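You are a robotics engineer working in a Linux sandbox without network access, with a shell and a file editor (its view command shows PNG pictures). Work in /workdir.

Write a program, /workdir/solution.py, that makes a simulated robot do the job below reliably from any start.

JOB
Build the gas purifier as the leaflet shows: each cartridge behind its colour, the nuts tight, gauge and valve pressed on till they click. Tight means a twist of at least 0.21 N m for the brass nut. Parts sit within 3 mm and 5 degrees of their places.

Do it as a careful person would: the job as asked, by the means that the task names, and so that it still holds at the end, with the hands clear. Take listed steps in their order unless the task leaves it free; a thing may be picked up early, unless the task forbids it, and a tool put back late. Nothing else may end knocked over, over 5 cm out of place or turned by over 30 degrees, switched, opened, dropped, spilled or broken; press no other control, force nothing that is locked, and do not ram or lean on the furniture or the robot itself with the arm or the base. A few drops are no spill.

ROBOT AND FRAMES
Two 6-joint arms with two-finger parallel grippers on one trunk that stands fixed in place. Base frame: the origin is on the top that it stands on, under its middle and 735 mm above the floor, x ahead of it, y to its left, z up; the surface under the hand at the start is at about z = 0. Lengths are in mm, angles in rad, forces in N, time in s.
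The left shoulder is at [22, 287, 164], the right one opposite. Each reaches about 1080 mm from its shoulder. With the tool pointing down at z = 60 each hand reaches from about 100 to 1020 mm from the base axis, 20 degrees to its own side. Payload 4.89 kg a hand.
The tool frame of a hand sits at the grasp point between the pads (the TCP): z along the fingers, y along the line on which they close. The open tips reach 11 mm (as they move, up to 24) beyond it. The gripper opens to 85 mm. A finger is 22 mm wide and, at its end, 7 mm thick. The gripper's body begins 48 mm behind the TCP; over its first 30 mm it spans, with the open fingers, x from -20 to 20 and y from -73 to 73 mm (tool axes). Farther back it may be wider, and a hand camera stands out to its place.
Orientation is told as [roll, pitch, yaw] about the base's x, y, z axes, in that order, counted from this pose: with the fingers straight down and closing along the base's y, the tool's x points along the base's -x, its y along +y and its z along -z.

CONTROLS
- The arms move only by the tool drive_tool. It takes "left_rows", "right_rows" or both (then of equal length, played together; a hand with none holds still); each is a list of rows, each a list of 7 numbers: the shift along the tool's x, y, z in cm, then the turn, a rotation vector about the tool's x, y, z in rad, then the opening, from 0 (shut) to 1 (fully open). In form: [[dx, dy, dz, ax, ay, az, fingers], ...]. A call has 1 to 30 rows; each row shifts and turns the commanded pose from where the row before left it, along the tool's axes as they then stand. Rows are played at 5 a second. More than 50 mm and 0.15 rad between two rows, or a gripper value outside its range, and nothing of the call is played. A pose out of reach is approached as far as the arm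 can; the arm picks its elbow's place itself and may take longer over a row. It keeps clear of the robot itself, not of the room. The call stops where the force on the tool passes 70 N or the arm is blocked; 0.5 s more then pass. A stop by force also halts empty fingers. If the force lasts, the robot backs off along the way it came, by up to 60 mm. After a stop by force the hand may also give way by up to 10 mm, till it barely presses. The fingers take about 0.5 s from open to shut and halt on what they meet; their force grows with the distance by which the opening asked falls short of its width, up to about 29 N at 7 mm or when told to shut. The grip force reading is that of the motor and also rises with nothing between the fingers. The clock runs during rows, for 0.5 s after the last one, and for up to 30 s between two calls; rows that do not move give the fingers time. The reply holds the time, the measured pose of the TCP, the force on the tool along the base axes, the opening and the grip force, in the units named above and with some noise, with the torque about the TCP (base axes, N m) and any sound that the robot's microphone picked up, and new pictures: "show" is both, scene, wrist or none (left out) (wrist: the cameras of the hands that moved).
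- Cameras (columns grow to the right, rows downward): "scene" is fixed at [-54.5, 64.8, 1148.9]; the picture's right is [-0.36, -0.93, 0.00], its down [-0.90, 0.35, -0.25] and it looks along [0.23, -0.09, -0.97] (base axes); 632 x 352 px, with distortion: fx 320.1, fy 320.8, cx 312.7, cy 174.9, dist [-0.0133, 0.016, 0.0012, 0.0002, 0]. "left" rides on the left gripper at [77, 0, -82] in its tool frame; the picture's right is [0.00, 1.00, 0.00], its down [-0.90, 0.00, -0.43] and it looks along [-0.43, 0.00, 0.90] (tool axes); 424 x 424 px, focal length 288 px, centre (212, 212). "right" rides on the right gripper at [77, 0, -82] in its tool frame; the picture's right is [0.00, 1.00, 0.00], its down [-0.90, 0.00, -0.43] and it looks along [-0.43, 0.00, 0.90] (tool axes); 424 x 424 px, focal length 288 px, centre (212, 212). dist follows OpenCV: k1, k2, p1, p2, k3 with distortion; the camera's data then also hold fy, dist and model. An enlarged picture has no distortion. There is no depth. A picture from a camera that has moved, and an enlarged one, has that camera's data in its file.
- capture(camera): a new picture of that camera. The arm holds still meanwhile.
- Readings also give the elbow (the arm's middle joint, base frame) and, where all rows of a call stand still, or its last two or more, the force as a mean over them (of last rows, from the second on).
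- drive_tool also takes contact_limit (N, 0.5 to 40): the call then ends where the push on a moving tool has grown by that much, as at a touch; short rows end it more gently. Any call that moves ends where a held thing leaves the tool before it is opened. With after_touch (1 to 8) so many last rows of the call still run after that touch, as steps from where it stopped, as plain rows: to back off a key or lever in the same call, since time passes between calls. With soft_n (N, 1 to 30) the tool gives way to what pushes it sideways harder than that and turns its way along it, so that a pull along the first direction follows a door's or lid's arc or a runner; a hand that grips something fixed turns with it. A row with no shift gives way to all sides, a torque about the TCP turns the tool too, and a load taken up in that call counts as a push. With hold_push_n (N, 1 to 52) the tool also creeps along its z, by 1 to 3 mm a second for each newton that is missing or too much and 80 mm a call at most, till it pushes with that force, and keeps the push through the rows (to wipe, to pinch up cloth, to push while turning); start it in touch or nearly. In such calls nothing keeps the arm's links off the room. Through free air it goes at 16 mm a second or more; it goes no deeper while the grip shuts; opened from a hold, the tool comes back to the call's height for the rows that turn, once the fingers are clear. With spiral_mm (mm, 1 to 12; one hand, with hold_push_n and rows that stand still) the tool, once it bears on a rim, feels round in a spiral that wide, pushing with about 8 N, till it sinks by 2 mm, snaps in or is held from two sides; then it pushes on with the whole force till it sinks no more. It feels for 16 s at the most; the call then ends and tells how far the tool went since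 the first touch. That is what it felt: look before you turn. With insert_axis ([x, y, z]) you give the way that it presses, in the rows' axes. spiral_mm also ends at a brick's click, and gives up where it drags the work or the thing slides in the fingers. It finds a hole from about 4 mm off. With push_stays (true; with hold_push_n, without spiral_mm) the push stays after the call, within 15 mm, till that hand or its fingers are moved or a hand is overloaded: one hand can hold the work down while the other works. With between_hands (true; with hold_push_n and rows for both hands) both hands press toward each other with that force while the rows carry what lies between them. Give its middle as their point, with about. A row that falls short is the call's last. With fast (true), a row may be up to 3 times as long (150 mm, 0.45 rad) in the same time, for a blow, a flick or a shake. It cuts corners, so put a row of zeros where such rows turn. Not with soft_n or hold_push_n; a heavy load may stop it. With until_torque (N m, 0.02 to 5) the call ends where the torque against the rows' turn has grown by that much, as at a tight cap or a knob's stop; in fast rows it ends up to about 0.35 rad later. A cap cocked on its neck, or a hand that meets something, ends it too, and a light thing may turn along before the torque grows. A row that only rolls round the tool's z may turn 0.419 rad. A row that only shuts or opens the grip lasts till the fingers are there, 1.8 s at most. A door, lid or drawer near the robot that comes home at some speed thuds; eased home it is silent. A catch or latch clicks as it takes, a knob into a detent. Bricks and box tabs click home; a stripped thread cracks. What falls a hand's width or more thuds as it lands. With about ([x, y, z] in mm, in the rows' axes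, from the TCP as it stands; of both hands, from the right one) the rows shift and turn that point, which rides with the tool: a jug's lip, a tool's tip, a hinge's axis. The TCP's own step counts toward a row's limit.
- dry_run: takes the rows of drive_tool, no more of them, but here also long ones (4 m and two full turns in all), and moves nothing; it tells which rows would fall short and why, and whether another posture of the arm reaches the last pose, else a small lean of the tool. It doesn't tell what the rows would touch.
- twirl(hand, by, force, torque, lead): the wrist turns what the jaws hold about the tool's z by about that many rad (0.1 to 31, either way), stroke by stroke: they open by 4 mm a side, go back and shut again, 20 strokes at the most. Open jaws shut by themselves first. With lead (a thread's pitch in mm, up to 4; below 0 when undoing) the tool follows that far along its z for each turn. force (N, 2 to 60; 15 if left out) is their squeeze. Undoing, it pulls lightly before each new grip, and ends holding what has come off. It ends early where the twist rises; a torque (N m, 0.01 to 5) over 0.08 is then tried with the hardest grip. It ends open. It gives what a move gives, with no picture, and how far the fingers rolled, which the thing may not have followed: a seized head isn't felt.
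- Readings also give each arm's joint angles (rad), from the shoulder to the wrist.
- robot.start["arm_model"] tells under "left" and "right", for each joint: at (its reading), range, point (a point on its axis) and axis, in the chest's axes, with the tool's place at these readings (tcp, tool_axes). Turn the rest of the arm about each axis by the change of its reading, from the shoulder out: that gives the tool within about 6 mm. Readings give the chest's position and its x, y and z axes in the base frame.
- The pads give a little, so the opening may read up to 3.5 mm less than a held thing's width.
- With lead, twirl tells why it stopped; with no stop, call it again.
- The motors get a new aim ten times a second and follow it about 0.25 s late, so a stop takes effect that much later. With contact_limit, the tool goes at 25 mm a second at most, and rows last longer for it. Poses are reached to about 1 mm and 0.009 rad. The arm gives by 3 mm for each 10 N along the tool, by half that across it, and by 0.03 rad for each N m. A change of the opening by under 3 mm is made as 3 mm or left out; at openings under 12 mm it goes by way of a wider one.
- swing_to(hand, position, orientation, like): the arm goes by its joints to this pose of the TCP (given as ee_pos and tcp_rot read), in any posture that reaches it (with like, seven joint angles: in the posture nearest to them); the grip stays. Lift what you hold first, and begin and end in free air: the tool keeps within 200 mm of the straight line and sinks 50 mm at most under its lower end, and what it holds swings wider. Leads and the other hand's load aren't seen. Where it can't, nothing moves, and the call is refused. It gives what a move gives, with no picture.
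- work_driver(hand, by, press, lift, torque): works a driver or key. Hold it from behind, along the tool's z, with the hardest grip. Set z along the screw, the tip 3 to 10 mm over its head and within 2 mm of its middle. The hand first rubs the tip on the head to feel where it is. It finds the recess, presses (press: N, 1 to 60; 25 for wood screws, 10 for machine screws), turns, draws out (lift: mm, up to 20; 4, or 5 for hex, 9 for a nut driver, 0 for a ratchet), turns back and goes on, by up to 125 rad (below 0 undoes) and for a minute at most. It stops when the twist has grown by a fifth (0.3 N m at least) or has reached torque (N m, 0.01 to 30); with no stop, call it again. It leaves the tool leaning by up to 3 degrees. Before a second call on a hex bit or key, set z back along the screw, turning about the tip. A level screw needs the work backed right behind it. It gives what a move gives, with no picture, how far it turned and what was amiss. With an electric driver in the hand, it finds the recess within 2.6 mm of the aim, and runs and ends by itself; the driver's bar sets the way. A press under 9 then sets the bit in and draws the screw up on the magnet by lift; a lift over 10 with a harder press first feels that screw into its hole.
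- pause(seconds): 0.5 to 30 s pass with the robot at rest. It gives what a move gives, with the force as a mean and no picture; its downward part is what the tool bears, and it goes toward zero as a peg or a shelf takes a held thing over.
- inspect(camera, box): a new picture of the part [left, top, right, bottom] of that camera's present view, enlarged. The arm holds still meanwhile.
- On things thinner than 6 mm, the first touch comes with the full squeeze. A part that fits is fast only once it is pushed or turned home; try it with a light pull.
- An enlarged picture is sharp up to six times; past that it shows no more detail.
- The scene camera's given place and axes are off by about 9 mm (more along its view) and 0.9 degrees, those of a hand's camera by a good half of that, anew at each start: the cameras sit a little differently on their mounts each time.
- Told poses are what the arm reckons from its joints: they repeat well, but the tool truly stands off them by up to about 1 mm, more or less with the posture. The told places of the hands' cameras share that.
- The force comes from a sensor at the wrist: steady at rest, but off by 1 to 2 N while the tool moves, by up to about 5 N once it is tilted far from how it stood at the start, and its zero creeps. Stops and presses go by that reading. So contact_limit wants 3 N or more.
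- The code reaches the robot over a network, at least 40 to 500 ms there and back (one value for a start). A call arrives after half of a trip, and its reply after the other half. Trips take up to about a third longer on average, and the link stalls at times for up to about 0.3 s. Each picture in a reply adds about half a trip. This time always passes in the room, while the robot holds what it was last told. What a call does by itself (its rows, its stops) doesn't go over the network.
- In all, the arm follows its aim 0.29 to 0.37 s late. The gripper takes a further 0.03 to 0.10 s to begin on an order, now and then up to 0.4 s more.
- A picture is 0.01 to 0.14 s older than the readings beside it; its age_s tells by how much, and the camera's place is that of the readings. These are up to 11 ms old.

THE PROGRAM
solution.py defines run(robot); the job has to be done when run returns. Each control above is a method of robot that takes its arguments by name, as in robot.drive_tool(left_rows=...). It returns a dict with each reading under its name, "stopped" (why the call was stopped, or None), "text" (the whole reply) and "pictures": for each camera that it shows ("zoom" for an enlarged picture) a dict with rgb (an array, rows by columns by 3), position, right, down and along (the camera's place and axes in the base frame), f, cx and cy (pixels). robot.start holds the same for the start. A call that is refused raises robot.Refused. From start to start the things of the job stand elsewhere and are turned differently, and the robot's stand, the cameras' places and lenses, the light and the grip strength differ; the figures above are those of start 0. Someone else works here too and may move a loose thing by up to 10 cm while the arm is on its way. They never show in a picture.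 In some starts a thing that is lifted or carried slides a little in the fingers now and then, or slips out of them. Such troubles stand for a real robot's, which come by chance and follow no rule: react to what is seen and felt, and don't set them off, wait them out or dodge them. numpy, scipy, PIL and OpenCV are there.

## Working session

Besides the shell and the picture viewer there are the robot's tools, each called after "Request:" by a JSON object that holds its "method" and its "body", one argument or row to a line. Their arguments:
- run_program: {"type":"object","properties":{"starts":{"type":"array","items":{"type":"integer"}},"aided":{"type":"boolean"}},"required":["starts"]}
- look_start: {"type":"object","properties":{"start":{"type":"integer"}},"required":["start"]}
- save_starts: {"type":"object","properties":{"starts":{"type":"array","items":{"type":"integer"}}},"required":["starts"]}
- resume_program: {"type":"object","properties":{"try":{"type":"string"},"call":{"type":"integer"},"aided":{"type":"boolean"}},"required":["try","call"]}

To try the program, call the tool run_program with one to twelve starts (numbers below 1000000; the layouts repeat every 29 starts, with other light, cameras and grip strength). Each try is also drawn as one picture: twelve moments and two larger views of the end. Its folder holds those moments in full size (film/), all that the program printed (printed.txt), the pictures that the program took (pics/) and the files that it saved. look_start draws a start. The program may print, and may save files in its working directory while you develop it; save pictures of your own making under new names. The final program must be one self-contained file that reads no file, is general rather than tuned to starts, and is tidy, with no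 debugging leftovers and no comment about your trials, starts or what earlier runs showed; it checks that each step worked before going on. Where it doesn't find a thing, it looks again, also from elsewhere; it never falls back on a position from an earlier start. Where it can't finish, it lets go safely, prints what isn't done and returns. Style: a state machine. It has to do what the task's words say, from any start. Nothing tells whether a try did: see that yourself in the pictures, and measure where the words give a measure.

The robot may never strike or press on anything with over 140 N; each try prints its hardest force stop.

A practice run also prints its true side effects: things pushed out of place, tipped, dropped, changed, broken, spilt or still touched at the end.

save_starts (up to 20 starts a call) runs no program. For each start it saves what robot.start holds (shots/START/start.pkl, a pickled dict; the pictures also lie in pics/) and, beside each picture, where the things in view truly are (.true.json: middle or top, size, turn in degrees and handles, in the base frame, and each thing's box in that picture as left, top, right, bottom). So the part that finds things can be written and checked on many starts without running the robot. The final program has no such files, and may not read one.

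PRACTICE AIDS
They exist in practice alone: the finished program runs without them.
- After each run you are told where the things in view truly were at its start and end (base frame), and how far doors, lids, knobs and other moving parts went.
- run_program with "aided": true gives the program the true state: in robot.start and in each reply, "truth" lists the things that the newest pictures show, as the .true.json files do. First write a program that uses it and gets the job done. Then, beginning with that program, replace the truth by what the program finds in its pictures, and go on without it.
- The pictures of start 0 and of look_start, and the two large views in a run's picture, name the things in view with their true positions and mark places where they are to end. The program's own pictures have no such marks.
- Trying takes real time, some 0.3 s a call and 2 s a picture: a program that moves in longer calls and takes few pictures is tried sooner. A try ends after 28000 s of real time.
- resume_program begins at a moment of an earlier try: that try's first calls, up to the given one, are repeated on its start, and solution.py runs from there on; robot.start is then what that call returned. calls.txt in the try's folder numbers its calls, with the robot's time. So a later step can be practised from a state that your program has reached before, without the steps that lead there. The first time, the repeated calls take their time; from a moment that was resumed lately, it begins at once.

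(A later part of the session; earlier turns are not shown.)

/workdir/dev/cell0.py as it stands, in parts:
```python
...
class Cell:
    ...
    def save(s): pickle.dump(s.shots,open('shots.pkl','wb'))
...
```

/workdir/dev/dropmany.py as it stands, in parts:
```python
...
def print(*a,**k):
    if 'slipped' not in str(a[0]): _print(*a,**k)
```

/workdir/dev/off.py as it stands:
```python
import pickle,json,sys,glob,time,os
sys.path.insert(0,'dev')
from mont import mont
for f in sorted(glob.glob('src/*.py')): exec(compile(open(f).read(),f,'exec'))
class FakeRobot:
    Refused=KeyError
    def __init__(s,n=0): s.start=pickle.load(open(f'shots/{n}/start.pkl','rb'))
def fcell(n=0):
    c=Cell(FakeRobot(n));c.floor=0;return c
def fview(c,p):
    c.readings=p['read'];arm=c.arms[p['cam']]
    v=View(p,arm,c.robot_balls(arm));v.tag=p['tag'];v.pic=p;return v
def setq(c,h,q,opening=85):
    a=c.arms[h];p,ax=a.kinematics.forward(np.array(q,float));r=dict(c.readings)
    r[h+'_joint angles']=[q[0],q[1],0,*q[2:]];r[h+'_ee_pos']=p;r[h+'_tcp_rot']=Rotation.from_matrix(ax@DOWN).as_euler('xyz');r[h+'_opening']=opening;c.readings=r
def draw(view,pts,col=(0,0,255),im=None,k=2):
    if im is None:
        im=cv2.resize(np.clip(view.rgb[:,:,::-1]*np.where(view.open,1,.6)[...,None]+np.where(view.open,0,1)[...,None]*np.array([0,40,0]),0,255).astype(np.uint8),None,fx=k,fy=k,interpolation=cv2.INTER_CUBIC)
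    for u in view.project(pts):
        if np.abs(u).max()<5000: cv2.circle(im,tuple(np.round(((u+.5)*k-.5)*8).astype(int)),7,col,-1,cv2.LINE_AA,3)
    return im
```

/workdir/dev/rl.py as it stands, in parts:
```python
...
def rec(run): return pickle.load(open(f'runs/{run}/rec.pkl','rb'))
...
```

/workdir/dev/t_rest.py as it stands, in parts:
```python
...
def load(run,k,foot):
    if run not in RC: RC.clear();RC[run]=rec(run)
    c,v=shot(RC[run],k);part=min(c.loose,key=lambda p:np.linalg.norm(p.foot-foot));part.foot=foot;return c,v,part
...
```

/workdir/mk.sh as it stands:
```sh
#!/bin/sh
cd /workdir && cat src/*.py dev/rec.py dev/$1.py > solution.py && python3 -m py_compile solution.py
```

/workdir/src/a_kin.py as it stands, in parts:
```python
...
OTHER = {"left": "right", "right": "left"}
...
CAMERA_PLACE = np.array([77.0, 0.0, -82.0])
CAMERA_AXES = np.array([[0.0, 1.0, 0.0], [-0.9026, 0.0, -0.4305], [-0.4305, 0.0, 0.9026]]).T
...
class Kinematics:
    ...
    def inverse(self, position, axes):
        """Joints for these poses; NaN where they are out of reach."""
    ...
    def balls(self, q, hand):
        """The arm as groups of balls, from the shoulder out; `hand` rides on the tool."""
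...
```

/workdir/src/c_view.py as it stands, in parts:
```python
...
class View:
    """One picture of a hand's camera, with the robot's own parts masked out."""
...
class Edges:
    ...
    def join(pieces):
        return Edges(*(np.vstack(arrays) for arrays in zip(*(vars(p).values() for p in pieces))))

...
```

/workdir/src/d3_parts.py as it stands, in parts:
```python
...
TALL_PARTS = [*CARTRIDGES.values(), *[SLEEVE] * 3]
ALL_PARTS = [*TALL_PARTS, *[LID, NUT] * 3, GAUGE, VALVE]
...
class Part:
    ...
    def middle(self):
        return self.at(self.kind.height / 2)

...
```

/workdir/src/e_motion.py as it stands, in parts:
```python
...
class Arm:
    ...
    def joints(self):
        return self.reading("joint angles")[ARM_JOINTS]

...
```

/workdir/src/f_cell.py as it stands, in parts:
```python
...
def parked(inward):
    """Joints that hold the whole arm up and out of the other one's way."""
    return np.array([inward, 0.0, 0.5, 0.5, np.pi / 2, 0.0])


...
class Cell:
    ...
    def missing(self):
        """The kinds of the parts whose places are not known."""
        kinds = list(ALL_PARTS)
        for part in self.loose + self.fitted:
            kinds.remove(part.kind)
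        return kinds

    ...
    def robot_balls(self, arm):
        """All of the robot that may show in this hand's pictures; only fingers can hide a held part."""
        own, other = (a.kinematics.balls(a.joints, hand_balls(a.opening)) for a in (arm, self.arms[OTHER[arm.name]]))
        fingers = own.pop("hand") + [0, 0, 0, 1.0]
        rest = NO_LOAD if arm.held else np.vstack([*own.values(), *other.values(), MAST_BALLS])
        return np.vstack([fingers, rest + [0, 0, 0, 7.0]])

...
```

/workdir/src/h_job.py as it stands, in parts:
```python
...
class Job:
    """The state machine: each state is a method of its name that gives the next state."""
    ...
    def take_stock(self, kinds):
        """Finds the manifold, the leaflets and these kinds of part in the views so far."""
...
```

View /workdir/runs/046_start419/film.png

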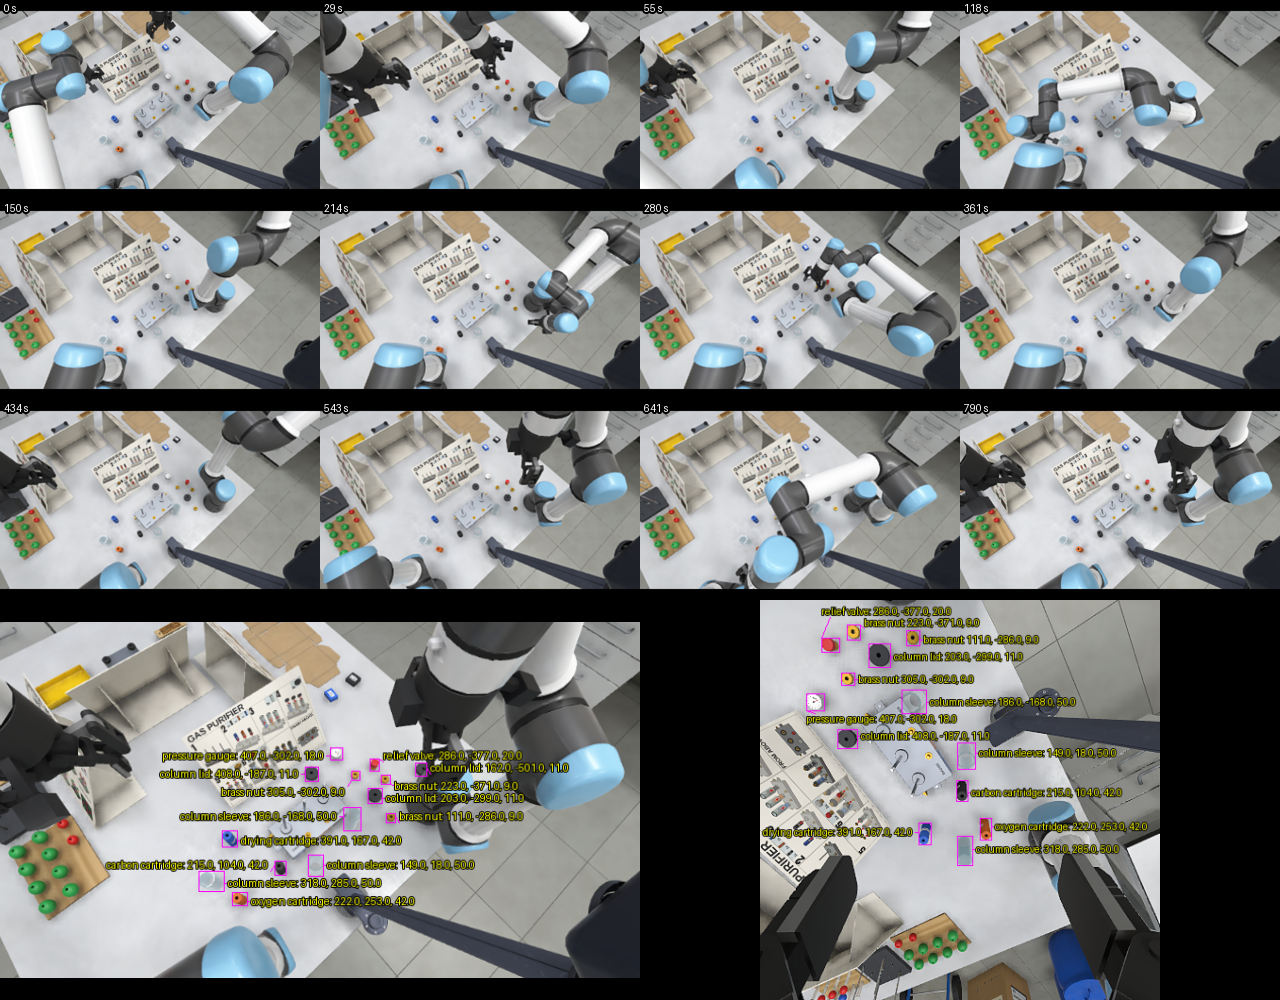

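```bash
cd /workdir && cp solution.py /tmp/solution_28of29.py && awk '{printf "%s:%s:%s ", $1,$2,substr($4,1,3)}' runs/046_start419/calls.txt | fold -w 220; echo; ls runs/046_start419/pics | wc -l; cat dev/rl.py; ./mk.sh full
```

```text
1:1.4:dri 2:1.5:cap 3:3.2:dri 4:3.3:cap 5:5.2:dri 6:5.3:cap 7:7.6:dri 8:9.0:dri 9:9.1:cap 10:10.8:dri 11:10.9:cap 12:12.8:dri 13:12.9:cap 14:15.3:dri 15:23.0:dri 16:23.1:cap 17:24.8:dri 18:24.9:cap 19:27.2:dri 20:27.3:ca
p 21:29.1:dri 22:29.2:cap 23:30.9:dri 24:31.0:cap 25:32.5:dri 26:32.6:cap 27:36.7:dri 28:36.9:cap 29:49.5:dri 30:51.2:dri 31:51.4:cap 32:53.1:dri 33:53.2:cap 34:55.3:dri 35:55.4:cap 36:57.1:dri 37:57.2:cap 38:59.3:dri 39
:59.4:cap 40:90.9:dri 41:96.0:dri 42:96.2:cap 43:99.5:dri 44:99.6:cap 45:110.6:dri 46:110.7:ins 47:117.7:dri 48:117.8:ins 49:128.2:dri 50:129.9:dri 51:134.8:dri 52:134.9:ins 53:138.8:dri 54:143.7:dri 55:143.8:ins 56:149.
8:dri 57:156.5:dri 58:156.6:ins 59:165.1:dri 60:165.2:cap 61:170.6:dri 62:170.7:cap 63:173.5:dri 64:173.6:cap 65:181.2:dri 66:181.3:cap 67:186.1:dri 68:186.2:cap 69:196.4:dri 70:197.9:dri 71:198.1:cap 72:204.6:dri 73:204
.8:cap 74:214.2:dri 75:214.3:cap 76:225.3:dri 77:225.4:cap 78:236.9:dri 79:237.0:cap 80:248.5:dri 81:248.6:cap 82:260.0:dri 83:266.0:dri 84:266.1:cap 85:273.6:dri 86:273.7:cap 87:280.2:dri 88:280.4:cap 89:285.1:dri 90:28
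5.2:cap 91:293.9:dri 92:294.1:cap 93:304.7:dri 94:305.8:dri 95:305.9:cap 96:314.6:dri 97:314.8:cap 98:321.9:dri 99:322.1:cap 100:329.1:dri 101:332.4:dri 102:332.5:ins 103:335.6:dri 104:340.5:dri 105:340.6:ins 106:349.2:d
ri 107:353.1:dri 108:353.2:ins 109:361.1:dri 110:365.6:dri 111:365.7:cap 112:373.4:dri 113:378.5:dri 114:378.6:cap 115:386.1:dri 116:386.2:cap 117:390.5:dri 118:393.5:dri 119:393.6:ins 120:396.8:dri 121:400.1:dri 122:400
.2:ins 123:406.3:dri 124:409.4:dri 125:409.5:ins 126:416.1:dri 127:423.5:dri 128:426.2:dri 129:426.4:cap 130:433.9:dri 131:440.9:dri 132:445.4:dri 133:445.5:cap 134:452.9:dri 135:453.0:cap 136:456.2:dri 137:456.3:cap 138
:461.5:dri 139:461.6:cap 140:469.4:dri 141:470.4:dri 142:470.5:cap 143:480.9:dri 144:487.7:dri 145:489.4:dri 146:489.6:cap 147:500.6:dri 148:502.5:dri 149:506.4:dri 150:506.5:cap 151:514.2:dri 152:518.3:dri 153:518.4:cap
 154:526.1:dri 155:532.0:dri 156:532.1:cap 157:542.9:dri 158:549.6:dri 159:549.7:cap 160:561.1:dri 161:566.7:dri 162:566.8:ins 163:572.5:dri 164:578.5:dri 165:578.6:ins 166:587.4:dri 167:590.9:dri 168:591.0:ins 169:601.0
:dri 170:606.0:dri 171:606.1:cap 172:613.6:dri 173:619.1:dri 174:619.2:ins 175:622.2:dri 176:627.0:dri 177:627.1:ins 178:635.1:dri 179:641.2:dri 180:641.3:ins 181:649.8:dri 182:654.2:dri 183:654.3:cap 184:663.4:dri 185:6
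63.5:ins 186:670.9:dri 187:673.2:dri 188:673.4:ins 189:679.9:dri 190:680.0:ins 191:687.1:dri 192:687.2:ins 193:689.5:dri 194:689.6:ins 195:691.7:dri 196:691.8:ins 197:693.5:dri 198:693.6:ins 199:700.4:dri 200:700.5:ins 2
01:704.5:dri 202:708.2:dri 203:708.3:ins 204:714.6:dri 205:714.7:ins 206:720.0:dri 207:720.1:ins 208:726.5:dri 209:726.7:ins 210:731.4:dri 211:731.5:ins 212:738.6:dri 213:744.2:dri 214:744.3:ins 215:748.6:dri 216:748.7:i
ns 217:754.4:dri 218:754.5:ins 219:790.3:dri 
182
exec(open('dev/off.py').read())
KINDS={k.name:k for k in ALL_PARTS}
def rec(run): return pickle.load(open(f'runs/{run}/rec.pkl','rb'))
def restore(c,s,read=True):
    pp=lambda L:[Part(KINDS[n],f.copy(),a.copy()) for n,f,a in L]
    c.loose,c.fitted,c.lost=pp(s['loose']),pp(s['fitted']),pp(s['lost']);c.boards=[Board(**b) for b in s['boards']]
    c.manifold=Manifold(s['man'][0]);c.manifold.by_hand=s['man'][1]
    for h in HANDS: c.arms[h].mount_error=s['err'][h]
    c.work_places=[];c.surroundings=None;c.outposts=list(s.get('outposts',[]));c.widen_work_area(s['work']);c.bare_table=s['bare'].astype(float);c.floor=s['floor']
    if read: c.readings=s['read']
    return s['steps'] and [[Seat(KINDS[n],sp,d) for n,sp,d in st] for st in s['steps']]
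def cell_at(R,k):
    r=FakeRobot.__new__(FakeRobot);r.start=R['start'];c=Cell(r);c.steps=restore(c,R['states'][k]);return c
def shot(R,k):
    p=dict(R['shots'][k]);p['rgb']=cv2.imdecode(p['rgb'],1)
    c=cell_at(R,max([i for i,s in enumerate(R['states']) if s['call']<p['call']] or [0]))
    c.arms[p['cam']].mount_error=p['err'];c.arms[p['cam']].held=p['held'] and Part(KINDS[p['held'][0]],*p['held'][1:]);v=fview(c,p)
    v.held=p['held'] and Part(KINDS[p['held'][0]],*p['held'][1:]).out_of(v.tool_place,v.tool_axes)
    return c,v
def true_part(v,part):
    T=[t for t in v.pic['truth'] or [] if part.kind.name.split()[-1] in t['name'] and 'centre' in t]
    return min(T,key=lambda t:np.linalg.norm(np.array(t['centre'])-part.middle),default=None)
def show(v,part=None,k=1.4):
    if part is None: return draw(v,np.zeros((0,3)),k=k)
    F=frame_of(part.axis);e=part_edges(part.kind,(v.place-part.foot)@F)
    return draw(v,part.foot+e.points@F.T,k=k)
```

Request:
{"method": "run_program", "body": {
  "starts": [419],
  "aided": true
}}

```text
start 419: the program ran to its end; ended at 1324 s after 557 calls; force stops 0; side effects: none; picture: runs/047_start419/film.png
truly, at the start (base frame, mm): drying cartridge middle [391.0, 167.0, 42.0], turned -35.0 degrees; column sleeve middle [186.0, -168.0, 50.0], turned -21.0 degrees; column lid middle [162.0, -501.0, 11.0], turned 107.0 degrees; oxygen cartridge middle [222.0, 253.0, 42.0], turned 70.0 degrees; column sleeve middle [149.0, 18.0, 50.0], turned -119.0 degrees; column lid middle [408.0, -187.0, 11.0], turned 107.0 degrees; carbon cartridge middle [215.0, 104.0, 42.0], turned 64.0 degrees; column sleeve middle [318.0, 285.0, 50.0], turned -19.0 degrees; column lid middle [203.0, -299.0, 11.0], turned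 -116.0 degrees; brass nut middle [305.0, -302.0, 9.0], turned 60.0 degrees; brass nut middle [223.0, -371.0, 9.0], turned -105.0 degrees; pressure gauge middle [407.0, -302.0, 18.0], turned -56.0 degrees; relief valve middle [286.0, -377.0, 20.0], turned -105.0 degrees; purifier leaflet middle [576.0, -109.0, 133.0], turned -91.0 degrees
truly, at the end (base frame, mm): drying cartridge middle [304.0, 10.0, 80.0], turned -50.0 degrees; column sleeve middle [304.0, -71.0, 80.0], turned 9.0 degrees; column lid middle [304.0, 10.0, 133.0], turned 2.0 degrees; oxygen cartridge middle [304.0, -69.0, 80.0], turned 40.0 degrees; column sleeve middle [304.0, -151.0, 80.0], turned -104.0 degrees; column lid middle [304.0, -70.0, 133.0], turned 137.0 degrees; carbon cartridge middle [304.0, -149.0, 80.0], turned 33.0 degrees; column sleeve middle [303.0, 10.0, 80.0], turned -35.0 degrees; column lid middle [304.0, -150.0, 133.0], turned -102.0 degrees; brass nut middle [304.0, 10.0, 152.0], turned 23.0 degrees; brass nut middle [304.0, -150.0, 152.0], turned -180.0 degrees; brass nut middle [304.0, -70.0, 152.0], turned -115.0 degrees; pressure gauge middle [240.0, -30.0, 53.0], turned -55.0 degrees; relief valve middle [240.0, -110.0, 55.0], turned -120.0 degrees
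truly, parts that move: brown sample box lid flap turns from 90 (shut) to 0 (open) degrees: 0 at the start, 0 to 0 on the way, 0 at the end
The purifier is built.
```

```bash
cd /workdir && cat src/d4_finding.py
```

```text
# ---------------------------------------------------------------- finding parts

GRID_STEP = 4.0
WIDE_GRID = np.moveaxis(np.mgrid[-100:1060:GRID_STEP, -1280:1280:GRID_STEP, 0:1], 0, -1)[:, :, 0]
WORK_GRID = WIDE_GRID[:, np.abs(WIDE_GRID[0, :, 1] + GRID_STEP / 2) < 760]
NO_SHIFT = np.zeros((1, 3))
GOOD_LIKENESS, FAINT_LIKENESS, NO_LIKENESS = 0.5, 0.27, 0.1


def likeness_in(view, usable, part, shifts):
    """How like the part each shifted place looks, from -1 to 1, and how much of it shows."""
    sight = part.middle - view.place
    if sight @ view.axes[:, 2] < 0.55 * np.linalg.norm(sight):
        return np.zeros(len(shifts)), np.zeros(len(shifts))
    spacing = max(part.kind.radius / 5, 3.0)
    half = int(np.hypot(part.kind.radius, part.kind.height / 2) / spacing) + 5
    steps = np.arange(-half, half + 1) * spacing
    first, second = across(unit(sight))
    screen = part.middle + steps[:, None, None] * first + steps[None, :, None] * second
    colours = part.colours_along(view.place, screen.reshape(-1, 3) - view.place).reshape(screen.shape[:2])
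    inside = colours != ""
    off = ndimage.distance_transform_edt(~inside)
    round_it = (off > 1.5) & (off < 3.2)
    colours[round_it] = "table"
    if not part.upright:
        inside &= ~np.isin(colours, ("steel", "dial"))
    agreeing, shown = np.zeros((2, 2, len(shifts)))
    for colour in np.unique(colours[inside | round_it]):
        pixels = view.project(screen[colours == colour] + shifts[:, None])
        weights = view.sample(usable, pixels)
        agreeing[int(colour == "table")] += dot(weights, view.sample(view.colour(colour), pixels))
        shown[int(colour == "table")] += weights.sum(1)
    share = shown[0] / max(inside.sum(), 1) * shown[1] / round_it.sum()
    return (agreeing / np.maximum(shown, 1e-6)).sum(0) - 1, share / max(view.pixel_size(part.middle), 1.0)


def likeness(masked_views, part, shifts=NO_SHIFT):
    scores, weights = np.moveaxis([likeness_in(view, usable, part, shifts) for view, usable in masked_views], 1, 0)
    return (scores * weights).sum(0) / (weights.sum(0) + 0.15)


def colour_spots(masked_views, colour, points, count):
    """The points of a level grid where the views agree most on a patch of this colour."""
    total, weight = 0.0, 0.3
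    for view, usable in masked_views:
        pixels = view.project(points)
        seen = view.sample(usable, pixels)
        found = seen * view.sample(view.colour(colour), pixels)
        near, wide = (cv2.blur(found, (n, n)) / (cv2.blur(seen, (n, n)) + 1e-3) for n in (5, 25))
        total, weight = total + seen * (near - wide), weight + seen
    evidence = cv2.GaussianBlur(total / weight, (0, 0), 1.0)
    peaks = (evidence == ndimage.maximum_filter(evidence, 9)) & (evidence > 0.12)
    return points[peaks][np.argsort(-evidence[peaks])[:count]]


def settle_on(masked_views, kind, spot, axis, level=0.0):
    """The part at rest with this axis where it is most like the views, near a `spot` of its colour; and how like."""
    part = Part.resting(kind, spot, axis, level)
    part.foot = part.foot + (spot - part.mark) * [1, 1, 0]
    steps = np.array([[x, y, 0.0] for x in range(-2, 3) for y in range(-2, 3)])
    for size in (kind.height / 12, kind.height / 24, 1.5):
        scores = likeness(masked_views, part, size * steps)
        part.foot = part.foot + size * steps[scores.argmax()]
        if scores.max() < 0.15:
            break
    return part, scores.max()


def rests_of(kind):
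    """The ways a part can rest: groups of axes, each with a handicap for being unusual."""
    yaws = np.arange(0, np.pi if kind.ends_alike else 2 * np.pi, np.pi / 8)
    unusual = 0.3 if kind is GAUGE else 0.1
    lying = [([np.cos(pitch) * heading(yaw) + np.sin(pitch) * UP for yaw in yaws], 0.0 if kind is VALVE else unusual)
             for pitch in kind.pitches]
    return [([UP], 0.0)] + lying + ([] if kind.ends_alike else [([-UP], unusual)])


def sight_parts(views, kinds, known, fixed, grid=WORK_GRID, least=GOOD_LIKENESS):
    """Finds as many of these kinds of part as the views show on the grid, clear of the `known` parts."""
    masked_views = [(view, view.without(fixed + known)) for view in views]
    guesses = []
    for kind in dict.fromkeys(kinds):
        for axes, handicap in rests_of(kind):
            sample, face = Part.resting(kind, np.zeros(3), axes[0]), kind.drums[-1].face
            colour, z = (face, kind.height) if face and sample.upright else (kind.marker.colour, sample.mark[2])
            for spot in colour_spots(masked_views, colour, grid + z * UP, kinds.count(kind) + 9):
                shown = [likeness_in(*pair, Part.resting(kind, spot, axes[0]), NO_SHIFT)[1][0] for pair in masked_views]
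                best_views = [masked_views[k] for k in np.argsort(shown)[-5:]]
                part, score = max((settle_on(best_views, kind, spot, axis) for axis in axes), key=itemgetter(1))
                guesses.append((score - handicap, part))
    found, wanted = [], list(kinds)
    for score, part in sorted(guesses, key=lambda guess: -guess[0]):
        core = np.array([part.at(part.kind.height * share) for share in (0.2, 0.5, 0.8)])
        free = all(thing.distance(core).min() > 0.5 * part.kind.radius for thing in fixed + known + found)
        if score > least and free and part.kind in wanted:
            wanted.remove(part.kind)
            found.append(part)
    return found


def perches_at(masked_views, kind, spot, things):
    """How a part near this spot of its colour may rest on the block or lean among the things: the likeliest first."""
    rises = np.linspace(0 if kind.ends_alike else -1, 1, 90)
    axes = [np.sqrt(1 - rise ** 2) * heading(2.4 * k) + rise * UP for k, rise in enumerate(rises)]
    perches = [settle_on(masked_views, kind, spot, axis, level) for axis in axes for level in (0.0, BLOCK_TOP)
               if abs(Part.resting(kind, spot, axis, level).mark[2] - spot[2]) < 18]
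    return sorted(((part, score) for part, score in perches
                   if min(thing.distance(part.corners()).min() for thing in things) > -9), key=lambda perch: -perch[1])


def sight_perched(views, kind, manifold, others):
    """The likeliest parts of this kind that the views show on the block or against it."""
    masked_views = [(view, view.without(manifold.fittings + others)) for view in views]
    grid = manifold.point(np.moveaxis(np.mgrid[-170:120:GRID_STEP, -220:220:GRID_STEP, 0:1], 0, -1)[:, :, 0])
    spots = [spot for z in (20, 45, 70) for spot in colour_spots(masked_views, kind.marker.colour, grid + z * UP, 3)]
    things, found = manifold.solids + others, []
    perches = [perch for spot in spots for perch in perches_at(masked_views, kind, spot, things)[:1]]
    for part, score in sorted(perches, key=lambda perch: -perch[1]):
        if score > FAINT_LIKENESS and all(thing.distance(part.middle) > 3 for thing in things + found):
            found.append(part)
    return found[:2]


# ---------------------------------------------------------------- measuring parts

GOOD_EDGES, PLAIN_EDGES = 0.35, 0.8
# The collar of an upturned nut shows only faintly against the nut's own brass; its edges count for more.
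FAINT_COLLAR = 1.28


def frame_of(axis):
    return np.column_stack([*across(axis), axis])


def in_front_of(view, part, things):
    """Those of the things that hide some of the part."""
    starts = part.corners()[::2, None]
    lines = starts + np.linspace(0.02, 1, 40)[:, None] ** 2 * (view.place - starts)
    return [thing for thing in things if thing is not part
            and thing.distance(lines).min() < min(thing.distance(starts).min() - 1, 0)]


def best_shift(view, usable, part, within):
    """The level shift that makes the part most like the view, that likeness, and how much shows there."""
    steps = np.arange(-within, within + 1, 2.0)
    shifts = np.array([[x, y, 0.0] for x in steps for y in steps])
    scores, shown = likeness_in(view, usable, part, shifts)
    best = np.argmax(scores * shown / (shown + 0.15) - 0.002 * np.linalg.norm(shifts, axis=1))
    return shifts[best], scores[best], shown[best]


def fit_part(masked_views, kind, pose_of, spread):
    """The part whose edges fit best as `pose_of` varies from zero, and the share of them that agree."""
    start = np.zeros(len(spread))
    first_axis = pose_of(start)[1]

    def frame(values):
        foot, axis = pose_of(values)
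        return foot, turn_between(first_axis, axis) @ frame_of(first_axis)

    pixel_size = np.mean([view.pixel_size(pose_of(start)[0]) for view, _ in masked_views])
    reaches = np.maximum(np.geomspace(3.0, 0.9, 5) / pixel_size, np.linspace(3, 2, 5))
    values, share = fit_pose(masked_views, lambda eye: part_edges(kind, eye), frame, start, np.array(spread), reaches)
    return Part(kind, *pose_of(values)), share


def fit_resting(view, usable, part, within, more_starts=6):
    """The best fit of the part as it rests within that distance of where it was, or None; and its merit."""
    shift, score, shown = best_shift(view, usable, part, within)
    best, best_share = None, max(GOOD_EDGES, 0.55 - score / 2)
    for start in [shift, np.zeros(3)] + [shift + 3.5 * heading(k * np.pi / 3) for k in range(more_starts)]:
        def pose_of(values):
            axis = yawed(values[2]) @ part.axis
            return part.middle + start + [*values[:2], 0.0] - axis * part.kind.height / 2, axis

        found, share = fit_part([(view, usable)], part.kind, pose_of, [5.0, 5.0, 0.3])
        if share > best_share and shown > 0.1:
            best, best_share = found, 1.1 * share
    return best, best_share


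def fit_each_rest(view, usable, guess):
    """For each way that the part can rest, the best fit near the guess, or None, and its merit."""
    for axes, _ in rests_of(guess.kind):
        spot = view.on_level(view.project(guess.mark), Part.resting(guess.kind, guess.mark, axes[0]).mark[2])
        parts = [settle_on([(view, usable)], guess.kind, (spot + guess.mark) / 2, axis) for axis in axes]
        likeliest, most = max(parts, key=itemgetter(1))
        fits = [fit_resting(view, usable, part, 8, 0) for part, score in parts if score >= most - 0.2]
        fits.append(fit_resting(view, usable, max(fits, key=itemgetter(1))[0] or likeliest, 8))
        part, merit = max((fit for fit in fits if fit[0]), key=itemgetter(1), default=(None, 0.0))
        yield part, merit * (FAINT_COLLAR if guess.kind is NUT and axes[0][2] == -1 else 1.0)


def identify(views, guess, others):
    """The part near the guess as two of these close views agree that it rests, or None."""
    sightings = [fit_each_rest(view, view.without(in_front_of(view, guess, others)), guess) for view in views]
    best, best_merit = None, 0.0
    for fits in zip(*sightings):
        fits = sorted((fit for fit in fits if fit[0]), key=itemgetter(1), reverse=True)
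        merits = [merit for part, merit in fits if np.linalg.norm(part.middle - fits[0][0].middle) < 7]
        if len(merits) > 1 and sum(merits) > best_merit:
            best, best_merit = fits[0][0], sum(merits)
    return best


def fit_freely(masked_views, part):
    """The part in whatever pose near this one its edges fit best, and the share of them that agree."""
    def pose_of(values):
        axis = turn(values[3:] @ np.array(across(part.axis))) @ part.axis
        return part.middle + values[:3] - axis * part.kind.height / 2, axis

    return fit_part(masked_views, part.kind, pose_of, [5.0, 5.0, 5.0, 0.3, 0.3])


def identify_perched(views, guess, others):
    """The part near the guess as these close views together show it, however it leans, or None."""
    masked_views = [(view, view.without(in_front_of(view, guess, others))) for view in views]
    fits = [(guess, 0.0)] + perches_at(masked_views, guess.kind, guess.mark, others)[:12]
    for count in (13, 4, 2):
        fits = sorted((fit_freely(masked_views, part) for part, _ in fits[:count]), key=lambda fit: -fit[1])
    part, share = fits[0]
    if share < GOOD_EDGES or likeness(masked_views, part)[0] < FAINT_LIKENESS:
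        return None
    axis = part.axis if part.lying else np.sign(part.axis[2]) * UP
    return Part(part.kind, part.middle - axis * part.kind.height / 2, axis)


def measure_resting(view, part, others, within):
    """The part as a view from near by shows it within that distance of where it was, or None.

    An enlarged view also tells if it rests in another way than was thought."""
    usable = view.without(in_front_of(view, part, others))
    found, merit = fit_resting(view, usable, part, within)
    if found and merit < PLAIN_EDGES and view.focal > 1.5 * FOCAL:
        return max([(found, 1.3 * merit), *fit_each_rest(view, usable, part)], key=itemgetter(1))[0]
    return found


def measure_seated(view, part, others):
    """The part as the view shows it on its rod or port, higher or lower than it should be, or None."""
    usable = view.without(in_front_of(view, part, others))
    rises = np.arange(-4, 19, 1.0)
    scores = likeness_in(view, usable, part, rises[:, None] * UP)[0]
    best, best_share = None, GOOD_EDGES
    for rise in {0.0, rises[scores.argmax()]}:
        found, share = fit_part([(view, usable)], part.kind, lambda v: (part.at(rise) + v, UP), [0.15, 0.15, 5.0])
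        if share > best_share:
            best, best_share = found, share
    return best


class Grip:
    """A held part and its edges just as they showed when it was taken, in the tool frame."""

    def __init__(self, view, held):
        self.held, frame = held, frame_of(held.axis)
        model = part_edges(held.kind, ((view.place - view.tool_place) @ view.tool_axes - held.foot) @ frame)
        model = Edges(held.foot + model.points @ frame.T, model.tangents @ frame.T, model.outward @ frame.T,
                      model.inside)
        sighting = sight_edges(view, model, view.tool_place, view.tool_axes, 1.3 / view.pixel_size(view.tool_place))
        self.edges = sighting.edges
        depths = (view.tool_place + self.edges.points @ view.tool_axes.T - view.place) @ view.axes[:, 2:]
        self.edges.points = (view.place + depths * view.rays(sighting.pixels) - view.tool_place) @ view.tool_axes

    def measure(self, view):
        """The part as it lies between the pads now, having slid down or swung, or None."""
        down, pivot = unit(-UP @ view.tool_axes * [1, 0, 1]), self.held.at(self.held.kind.band.mean())

        def motion(values):
            swing = turn([0.0, values[2], 0.0])
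            return pivot - swing @ pivot + values[0] * down + values[1] * np.cross(down, [0.0, 1.0, 0.0]), swing

        def pose_of(values):
            shift, swing = motion(values)
            return view.tool_place + view.tool_axes @ shift, view.tool_axes @ swing

        reaches = np.maximum(np.geomspace(1.6, 0.3, 5) / view.pixel_size(view.tool_place), 2.0)
        sight = unit(view.tool_place + view.tool_axes @ pivot - view.place)
        plainness = min(2.5 * (1 - sight[2] ** 2), 1.0) + 0.02
        best, best_merit = None, 0.0
        for slid, swung in product(np.arange(-3.0, 25.0, 3.0), (0.0, -0.12, 0.12)):
            values, share = fit_pose([(view, view.open)], lambda eye: self.edges, pose_of, np.array([slid, 0.0, swung]),
                                     np.array([3.0 * plainness, 0.15, 0.02]), reaches)
            merit = share / (1 + 0.3 * step_up(abs(values[0]), 1, 3) + 0.4 * step_up(abs(values[2]), 0.03, 0.08))
            if share > GOOD_EDGES and merit > best_merit:
                best, best_merit = self.held.out_of(*motion(values)), merit
        return best
```

```bash
cd /workdir && cat dev/off.py | cut -c1-260; ls runs/046_start419/pics | head -8; cat runs/046_start419/pics/$(ls runs/046_start419/pics | grep json | sed -n 5p) | tr -d ' \n' | cut -c1-700; echo; head -12 runs/047_start419/log.txt | cut -c1-700; sed -n '/^class View/,/def project/p' src/c_view.py
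```

```text
import pickle,json,sys,glob,time,os
sys.path.insert(0,'dev')
from mont import mont
for f in sorted(glob.glob('src/*.py')): exec(compile(open(f).read(),f,'exec'))
class FakeRobot:
    Refused=KeyError
    def __init__(s,n=0): s.start=pickle.load(open(f'shots/{n}/start.pkl','rb'))
def fcell(n=0):
    c=Cell(FakeRobot(n));c.floor=0;return c
def fview(c,p):
    c.readings=p['read'];arm=c.arms[p['cam']]
    v=View(p,arm,c.robot_balls(arm));v.tag=p['tag'];v.pic=p;return v
def setq(c,h,q,opening=85):
    a=c.arms[h];p,ax=a.kinematics.forward(np.array(q,float));r=dict(c.readings)
    r[h+'_joint angles']=[q[0],q[1],0,*q[2:]];r[h+'_ee_pos']=p;r[h+'_tcp_rot']=Rotation.from_matrix(ax@DOWN).as_euler('xyz');r[h+'_opening']=opening;c.readings=r
def draw(view,pts,col=(0,0,255),im=None,k=2):
    if im is None:
        im=cv2.resize(np.clip(view.rgb[:,:,::-1]*np.where(view.open,1,.6)[...,None]+np.where(view.open,0,1)[...,None]*np.array([0,40,0]),0,255).astype(np.uint8),None,fx=k,fy=k,interpolation=cv2.INTER_CUBIC)
    for u in view.project(pts):
        if np.abs(u).max()<5000: cv2.circle(im,tuple(np.round(((u+.5)*k-.5)*8).astype(int)),7,col,-1,cv2.LINE_AA,3)
    return im
000_left.json
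000_left.png
000_right.json
000_right.png
000_scene.json
000_scene.png
002_left.json
002_left.png
{"position":[272.8,207.4,641.0],"right":[0.309,0.951,0.003],"down":[0.9398,-0.3048,-0.1549],"along":[-0.1464,0.0507,-0.988],"f":287.9,"cx":212.0,"cy":212.0,"age_s":0.04}

0 t0 s0 survey>CHOOSE cpu35 views 18 man [304.09, -68.99, -0.0] boards [([483.0, -102.0], 6.25)] nut[305.4, -300.7, 0.0] carbon[214.5, 106.0, 0.0] lid[202.2, -297.2, 0.0] nut[111.3, -285.4, 0.0] lid[407.1, -186.8, 0.0] lid[163.6, -498.2, 0.0] sleeve[148.0, 20.7, 0.0] drying[390.5, 168.5, 0.0] oxygen[221.5, 254.5, 0.0] valve[286.3, -376.0, 0.0] sleeve[185.2, -167.3, 0.0] gauge[407.5, -300.0, 0.0] sleeve[317.7, 287.3, 0.0] nut[224.0, -369.4, 0.0] missing []
39 t55 s18 choose>CALIBRATE cpu0 
39 t55 s18 calibrate>CHOOSE cpu10 [[305.18, -70.026, 0.002, -0.599], [303.825, -69.807, 0.0, -0.475]] ['drying cartridge', 'oxygen cartridge', 'carbon cartridge']
78 t176 s34 choose>APPROACH cpu0 #1 carbon[214.5, 106.0, 0.0] right park 0.56 pick z[0.0, 0.0, -1.0] r40/37 -> (0.0, -80.0)
       s34 measure_resting d[0.2, -1.2, 0.0] ax[0.0, 0.0, 0.0] sh0.17 err [-0.5, 2.0, 0.0] tilt 0 | err [-0.3, 0.8, 0.0] tilt 0
       s35 measure_resting d[-0.2, -0.6, 0.0] ax[0.0, 0.0, 0.0] sh0.85 err [-0.3, 0.8, 0.0] tilt 0 | err [-0.5, 0.2, 0.0] tilt 0
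78 t176 s34 approach>GRASP cpu1 carbon[214.5, 104.2, 0.0]
83 t188 s36 grasp>CARRY cpu0 carbon[-0.7, 0.0, 76.0][-0.002, -0.0, -1.0] open 29.2
       s37 measure_held d[0.0, 0.0, -0.0] ax[-0.0, -0.0, 0.0] sh1.0 err [0.0, -0.2, 0.5] tilt 0 | err [0.0, -0.2, 0.5] tilt 0
95 t202 s37 carry>ALIGN cpu1 carbon[-0.8, 0.0, 76.0][-0.002, 0.0, -1.0] open 29.2
97 t205 s38 align>LOWER cpu0 
       feel True carbon[304.1, -149.1, 38.3] [0.3, -0.2, 1.1]
class View:
    """One picture of a hand's camera, with the robot's own parts masked out."""

    def __init__(self, picture, arm, robot_balls):
        self.arm = arm
        self.rgb = np.asarray(picture["rgb"], np.uint8)
        self.size = np.array(self.rgb.shape[1::-1])
        self.focal = float(picture["f"])
        self.centre = np.array([picture["cx"], picture["cy"]]) - 0.5
        told_axes = np.array([picture["right"], picture["down"], picture["along"]], float).T
        self.told_axes = Rotation.from_matrix(told_axes).as_matrix()
        self.tool_place, self.tool_axes = arm.position, self.told_axes @ CAMERA_AXES.T
        self.told_place = self.tool_place + self.tool_axes @ CAMERA_PLACE
        self.robot_balls = robot_balls
        self.refresh()

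    def refresh(self):
        """Takes up the arm's latest estimate of how the camera sits on its mount."""
        self.place, self.axes = self.camera(self.arm.mount_error)
        self.open = ~self.cover(self.robot_balls)
        self.cache = {}

    def camera(self, error):
        return self.told_place + self.told_axes @ error[:3], self.told_axes @ turn(error[3:])

    def project(self, points, error=None):
```

```bash
cd /workdir && cat > dev/replay.py <<'E'
exec(open('dev/rl.py').read())
from PIL import Image
def pics(run):
    out=[]
    for f in sorted(glob.glob(f'runs/{run}/pics/*.json')):
        n=int(os.path.basename(f)[:3])
        if n==0: continue
        p=json.load(open(f));p['rgb']=np.array(Image.open(f[:-4]+'png').convert('RGB'));p['call']=n;p['name']=os.path.basename(f)[4:-5];out.append(p)
    return out
def pose_cell(c,p,hand):
    ax=Rotation.from_matrix(np.array([p['right'],p['down'],p['along']]).T).as_matrix()@CAMERA_AXES.T
    pos=np.array(p['position'])-ax@CAMERA_PLACE
    q=c.arms[hand].kinematics.inverse(pos,ax)
    setq(c,hand,q);return q
def pview(c,p,hand):
    other=c.arms[OTHER[hand]];setq(c,other.name,parked(other.joints[0]))
    pose_cell(c,p,hand);arm=c.arms[hand];v=View(p,arm,c.robot_balls(arm));v.pic=p;return v
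E
cat > dev/t_419.py <<'E'
exec(open('dev/replay.py').read())
R=rec('047_start419');P=pics('046_start419')
r=FakeRobot.__new__(FakeRobot);r.start=R['start'];r.Refused=KeyError
j=Job(r);c=j.cell
j.views=[pview(c,p,p['name']) for p in P if p['call']<=39]
j.take_stock(ALL_PARTS)
print(np.round(c.manifold.values,2),[(np.round(b.place[:2]),round(b.yaw,2),round(b.half_width)) for b in c.boards])
for p in c.loose: print(p.kind.name,np.round(p.middle),np.round(p.axis,2))
print([k.name for k in c.missing()],{h:np.round(a.mount_error,3) for h,a in c.arms.items()})
ims=[draw(v,np.vstack([b.balls()[:,:3] for b in c.boards]+[p.middle[None] for p in c.loose]),k=.75) for v in j.views]
cv2.imwrite('v/a.png',np.vstack([np.hstack(ims[k:k+6]) for k in (0,6,12)]))
E
python3 dev/t_419.py
```

```text
[304.55 -69.73  -0.  ] [(array([ 484., -104.]), np.float64(6.25), 214)]
brass nut [ 306. -301.    8.] [0. 0. 1.]
carbon cartridge [216. 106.  42.] [0. 0. 1.]
lid [ 203. -297.   10.] [0. 0. 1.]
brass nut [ 112. -286.    8.] [0. 0. 1.]
lid [ 165. -499.   10.] [0. 0. 1.]
lid [ 408. -188.   10.] [0. 0. 1.]
sleeve [148.  19.  50.] [0. 0. 1.]
oxygen cartridge [222. 254.  42.] [0. 0. 1.]
relief valve [ 286. -376.   20.] [0. 0. 1.]
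drying cartridge [391. 168.  42.] [0. 0. 1.]
sleeve [318. 287.  50.] [0. 0. 1.]
gauge [ 406. -300.   18.] [0. 0. 1.]
sleeve [ 186. -169.   50.] [0. 0. 1.]
brass nut [ 225. -370.    8.] [0. 0. 1.]
[] {'left': array([ 1.519e+00,  4.963e+00,  4.617e+00,  1.200e-02,  4.000e-03,
       -3.000e-03]), 'right': array([ 1.296e+00,  6.300e-02,  3.559e+00, -2.000e-03, -2.000e-03,
        9.000e-03])}Traceback (most recent call last):
  File "/workdir/dev/t_419.py", line 11, in <module>
    cv2.imwrite('v/a.png',np.vstack([np.hstack(ims[k:k+6]) for k in (0,6,12)]))
                          ~~~~~~~~~^^^^^^^^^^^^^^^^^^^^^^^^^^^^^^^^^^^^^^^^^^^
    return _nx.concatenate(arrs, 0, dtype=dtype, casting=casting)
           ~~~~~~~~~~~~~~~^^^^^^^^^^^^^^^^^^^^^^^^^^^^^^^^^^^^^^^
ValueError: all the input array dimensions except for the concatenation axis must match exactly, but along dimension 1, the array at index 0 has size 1908 and the array at index 2 has size 954
```

```bash
cd /workdir && ls runs/046_start419/pics/*.png | xargs -n1 basename | tr '\n' ' ' | sed 's/.png//g'; echo; grep -c -E "capture|inspect" runs/046_start419/calls.txt; awk '{printf "%s:%s:%s ", $1,$2,substr($4,1,3)}' runs/047_start419/calls.txt | cut -c1-560
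```

```text
000_left 000_right 000_scene 002_left 004_left 007_left 010_right 013_right 015_right 019_right 021_right 023_right 026_right 028_right 030_right 033_right 037_left 039_left 042_left 044_left 046_left 051_right 053_right 056_zoom 059_zoom 064_zoom 068_zoom 072_zoom 075_right 077_right 079_right 082_right 084_right 088_right 090_right 093_right 095_right 098_right 100_right 104_right 106_right 109_right 111_right 113_right 117_right 119_right 122_right 125_zoom 129_zoom 132_zoom 136_left 139_right 142_right 145_zoom 148_zoom 152_zoom 156_left 161_right 163_right 165_right 168_right 171_right 176_right 180_left 184_left 187_right 191_right 194_zoom 198_zoom 201_zoom 205_right 208_zoom 211_zoom 215_zoom 218_left 220_zoom 223_zoom 226_zoom 228_zoom 230_zoom 232_zoom 234_zoom 236_zoom 239_zoom 241_zoom 244_zoom 246_zoom 248_zoom 251_zoom 253_zoom 255_zoom 
88
1:1.4:dri 2:1.5:cap 3:3.2:dri 4:3.3:cap 5:5.2:dri 6:5.3:cap 7:7.6:dri 8:9.0:dri 9:9.1:cap 10:10.8:dri 11:10.9:cap 12:12.8:dri 13:12.9:cap 14:15.2:dri 15:21.5:dri 16:21.6:cap 17:23.6:dri 18:23.7:cap 19:26.0:dri 20:26.1:cap 21:27.8:dri 22:27.9:cap 23:29.6:dri 24:29.7:cap 25:31.2:dri 26:31.3:cap 27:35.5:dri 28:35.6:cap 29:45.2:dri 30:47.0:dri 31:47.1:cap 32:48.9:dri 33:49.0:cap 34:51.1:dri 35:51.3:cap 36:52.9:dri 37:53.0:cap 38:55.2:dri 39:55.3:cap 40:79.0:dri 41:79.2:ins 42:86.2:dri 43:87.6:dri 44:87.7:ins 45:90.6:dri 46:90.7:ins 47:94.7:dri 48:94.8:ins 49
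```

```bash
cd /workdir && cat > dev/t_419.py <<'E'
exec(open('dev/replay.py').read())
R=rec('047_start419');P=pics('046_start419')
r=FakeRobot.__new__(FakeRobot);r.start=R['start'];r.Refused=KeyError
j=Job(r);c=j.cell
def rep():
    print(c.manifold and np.round(c.manifold.values,2),[(np.round(b.place[:2]).tolist(),round(float(b.yaw),2),round(b.half_width)) for b in c.boards])
    print('; '.join(f"{p.kind.name} {np.round(p.middle).tolist()} {'' if p.upright else np.round(p.axis,2)}" for p in c.loose))
    print('missing',[k.name for k in c.missing()],{h:np.round(a.mount_error,3).tolist() for h,a in c.arms.items()})
j.views=[]
for a,b,kinds in ((0,6,TALL_PARTS),(6,13,TALL_PARTS),(13,18,ALL_PARTS)):
    j.views+=[pview(c,p,p['name']) for p in P[a:b]]
    j.take_stock(kinds);rep()
ims=[draw(v,np.vstack([b.balls()[:,:3] for b in c.boards]+[p.middle[None] for p in c.loose]),k=.6) for v in j.views]
cv2.imwrite('v/a.png',np.vstack([np.hstack(ims[k:k+6]) for k in (0,6,12)]))
for p in P[18:72]:
    a=np.array(p['along']);o=np.array(p['position']);print(p['call'],p['name'],np.round(o-a*(o[2]-20)/a[2])[:2].tolist(),end=' | ')
E
python3 dev/t_419.py
```

```text
[301.43 -70.35   0.  ] [([480.0, -109.0], 6.25, 214)]
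sleeve [145.0, 18.0, 50.0] ; carbon cartridge [212.0, 104.0, 42.0] ; sleeve [183.0, -169.0, 50.0] ; oxygen cartridge [218.0, 254.0, 42.0] ; drying cartridge [388.0, 168.0, 42.0] ; sleeve [314.0, 287.0, 50.0] 
missing ['lid', 'brass nut', 'lid', 'brass nut', 'lid', 'brass nut', 'gauge', 'relief valve'] {'left': [-0.258, 1.959, 4.002, 0.012, 0.004, -0.005], 'right': [-0.55, -1.808, 3.658, 0.001, 0.0, 0.01]}
[304.39 -69.74   0.  ] [([482.0, -108.0], 6.26, 214)]
sleeve [148.0, 19.0, 50.0] ; carbon cartridge [216.0, 104.0, 42.0] ; sleeve [318.0, 287.0, 50.0] ; oxygen cartridge [222.0, 254.0, 42.0] ; drying cartridge [392.0, 168.0, 42.0] ; sleeve [186.0, -168.0, 50.0] 
missing ['lid', 'brass nut', 'lid', 'brass nut', 'lid', 'brass nut', 'gauge', 'relief valve'] {'left': [1.645, 3.876, 4.511, 0.011, 0.003, -0.004], 'right': [1.324, 0.073, 3.554, -0.002, -0.002, 0.009]}
[304.5  -69.55   0.  ] [([484.0, -102.0], 6.25, 214)]
brass nut [306.0, -301.0, 8.0] ; carbon cartridge [216.0, 106.0, 42.0] ; lid [202.0, -297.0, 10.0] ; brass nut [112.0, -286.0, 8.0] ; lid [408.0, -188.0, 10.0] ; lid [165.0, -499.0, 10.0] ; sleeve [148.0, 19.0, 50.0] ; drying cartridge [392.0, 168.0, 42.0] ; oxygen cartridge [222.0, 254.0, 42.0] ; relief valve [286.0, -376.0, 20.0] ; gauge [406.0, -300.0, 18.0] ; sleeve [318.0, 287.0, 50.0] ; sleeve [186.0, -169.0, 50.0] ; brass nut [225.0, -370.0, 8.0] 
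missing [] {'left': [1.293, 4.79, 4.508, 0.012, 0.005, -0.003], 'right': [1.337, 0.092, 3.561, -0.002, -0.002, 0.009]}
51 right [480.0, -109.0] | 53 right [499.0, -236.0] | 56 zoom [355.0, 249.0] | 59 zoom [366.0, 338.0] | 64 zoom [964.0, -253.0] | 68 zoom [709.0, -309.0] | 72 zoom [752.0, -109.0] | 75 right [216.0, -60.0] | 77 right [297.0, -47.0] | 79 right [300.0, -87.0] | 82 right [89.0, -85.0] | 84 right [-10.0, 49.0] | 88 right [668.0, -58.0] | 90 right [752.0, -233.0] | 93 right [-44.0, -256.0] | 95 right [-25.0, 329.0] | 98 right [-17.0, -86.0] | 100 right [0.0, -530.0] | 104 right [278.0, 244.0] | 106 right [235.0, -85.0] | 109 right [292.0, -4.0] | 111 right [356.0, -24.0] | 113 right [598.0, 126.0] | 117 right [101.0, -384.0] | 119 right [636.0, -45.0] | 122 right [832.0, -605.0] | 125 zoom [757.0, -595.0] | 129 zoom [534.0, -694.0] | 132 zoom [704.0, -618.0] | 136 left [18.0, 563.0] | 139 right [375.0, -817.0] | 142 right [463.0, -549.0] | 145 zoom [404.0, -652.0] | 148 zoom [433.0, -757.0] | 152 zoom [257.0, -755.0] | 156 left [943.0, 361.0] | 161 right [159.0, 363.0] | 163 right [342.0, -40.0] | 165 right [307.0, -106.0] | 168 right [291.0, -127.0] | 171 right [-25.0, -777.0] | 176 right [-26.0, -58.0] | 180 left [749.0, 620.0] | 184 left [325.0, 788.0] | 187 right [461.0, 65.0] | 191 right [848.0, -60.0] | 194 zoom [23.0, 926.0] | 198 zoom [64.0, 852.0] | 201 zoom [-40.0, 988.0] | 205 right [247.0, -551.0] | 208 zoom [68.0, 924.0] | 211 zoom [53.0, 763.0] | 215 zoom [-9.0, 899.0] | 218 left [361.0, 615.0] | 
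```

```bash
cd /workdir && python3 - <<'E'
from PIL import Image, ImageDraw
import glob
fs=sorted(glob.glob('runs/046_start419/pics/*.png'))[3:]
sel=fs[18:25]+fs[44:47]+fs[50:53]+fs[64:66]
S=280;out=Image.new('RGB',(S*5,S*3))
for k,f in enumerate(sel):
    im=Image.open(f).convert('RGB').resize((S,S),Image.LANCZOS);ImageDraw.Draw(im).text((4,4),f.split('/')[-1],fill=(255,0,0));out.paste(im,(S*(k%5),S*(k//5)))
out.save('v/b.png')
E
```

```text
(no output)
```

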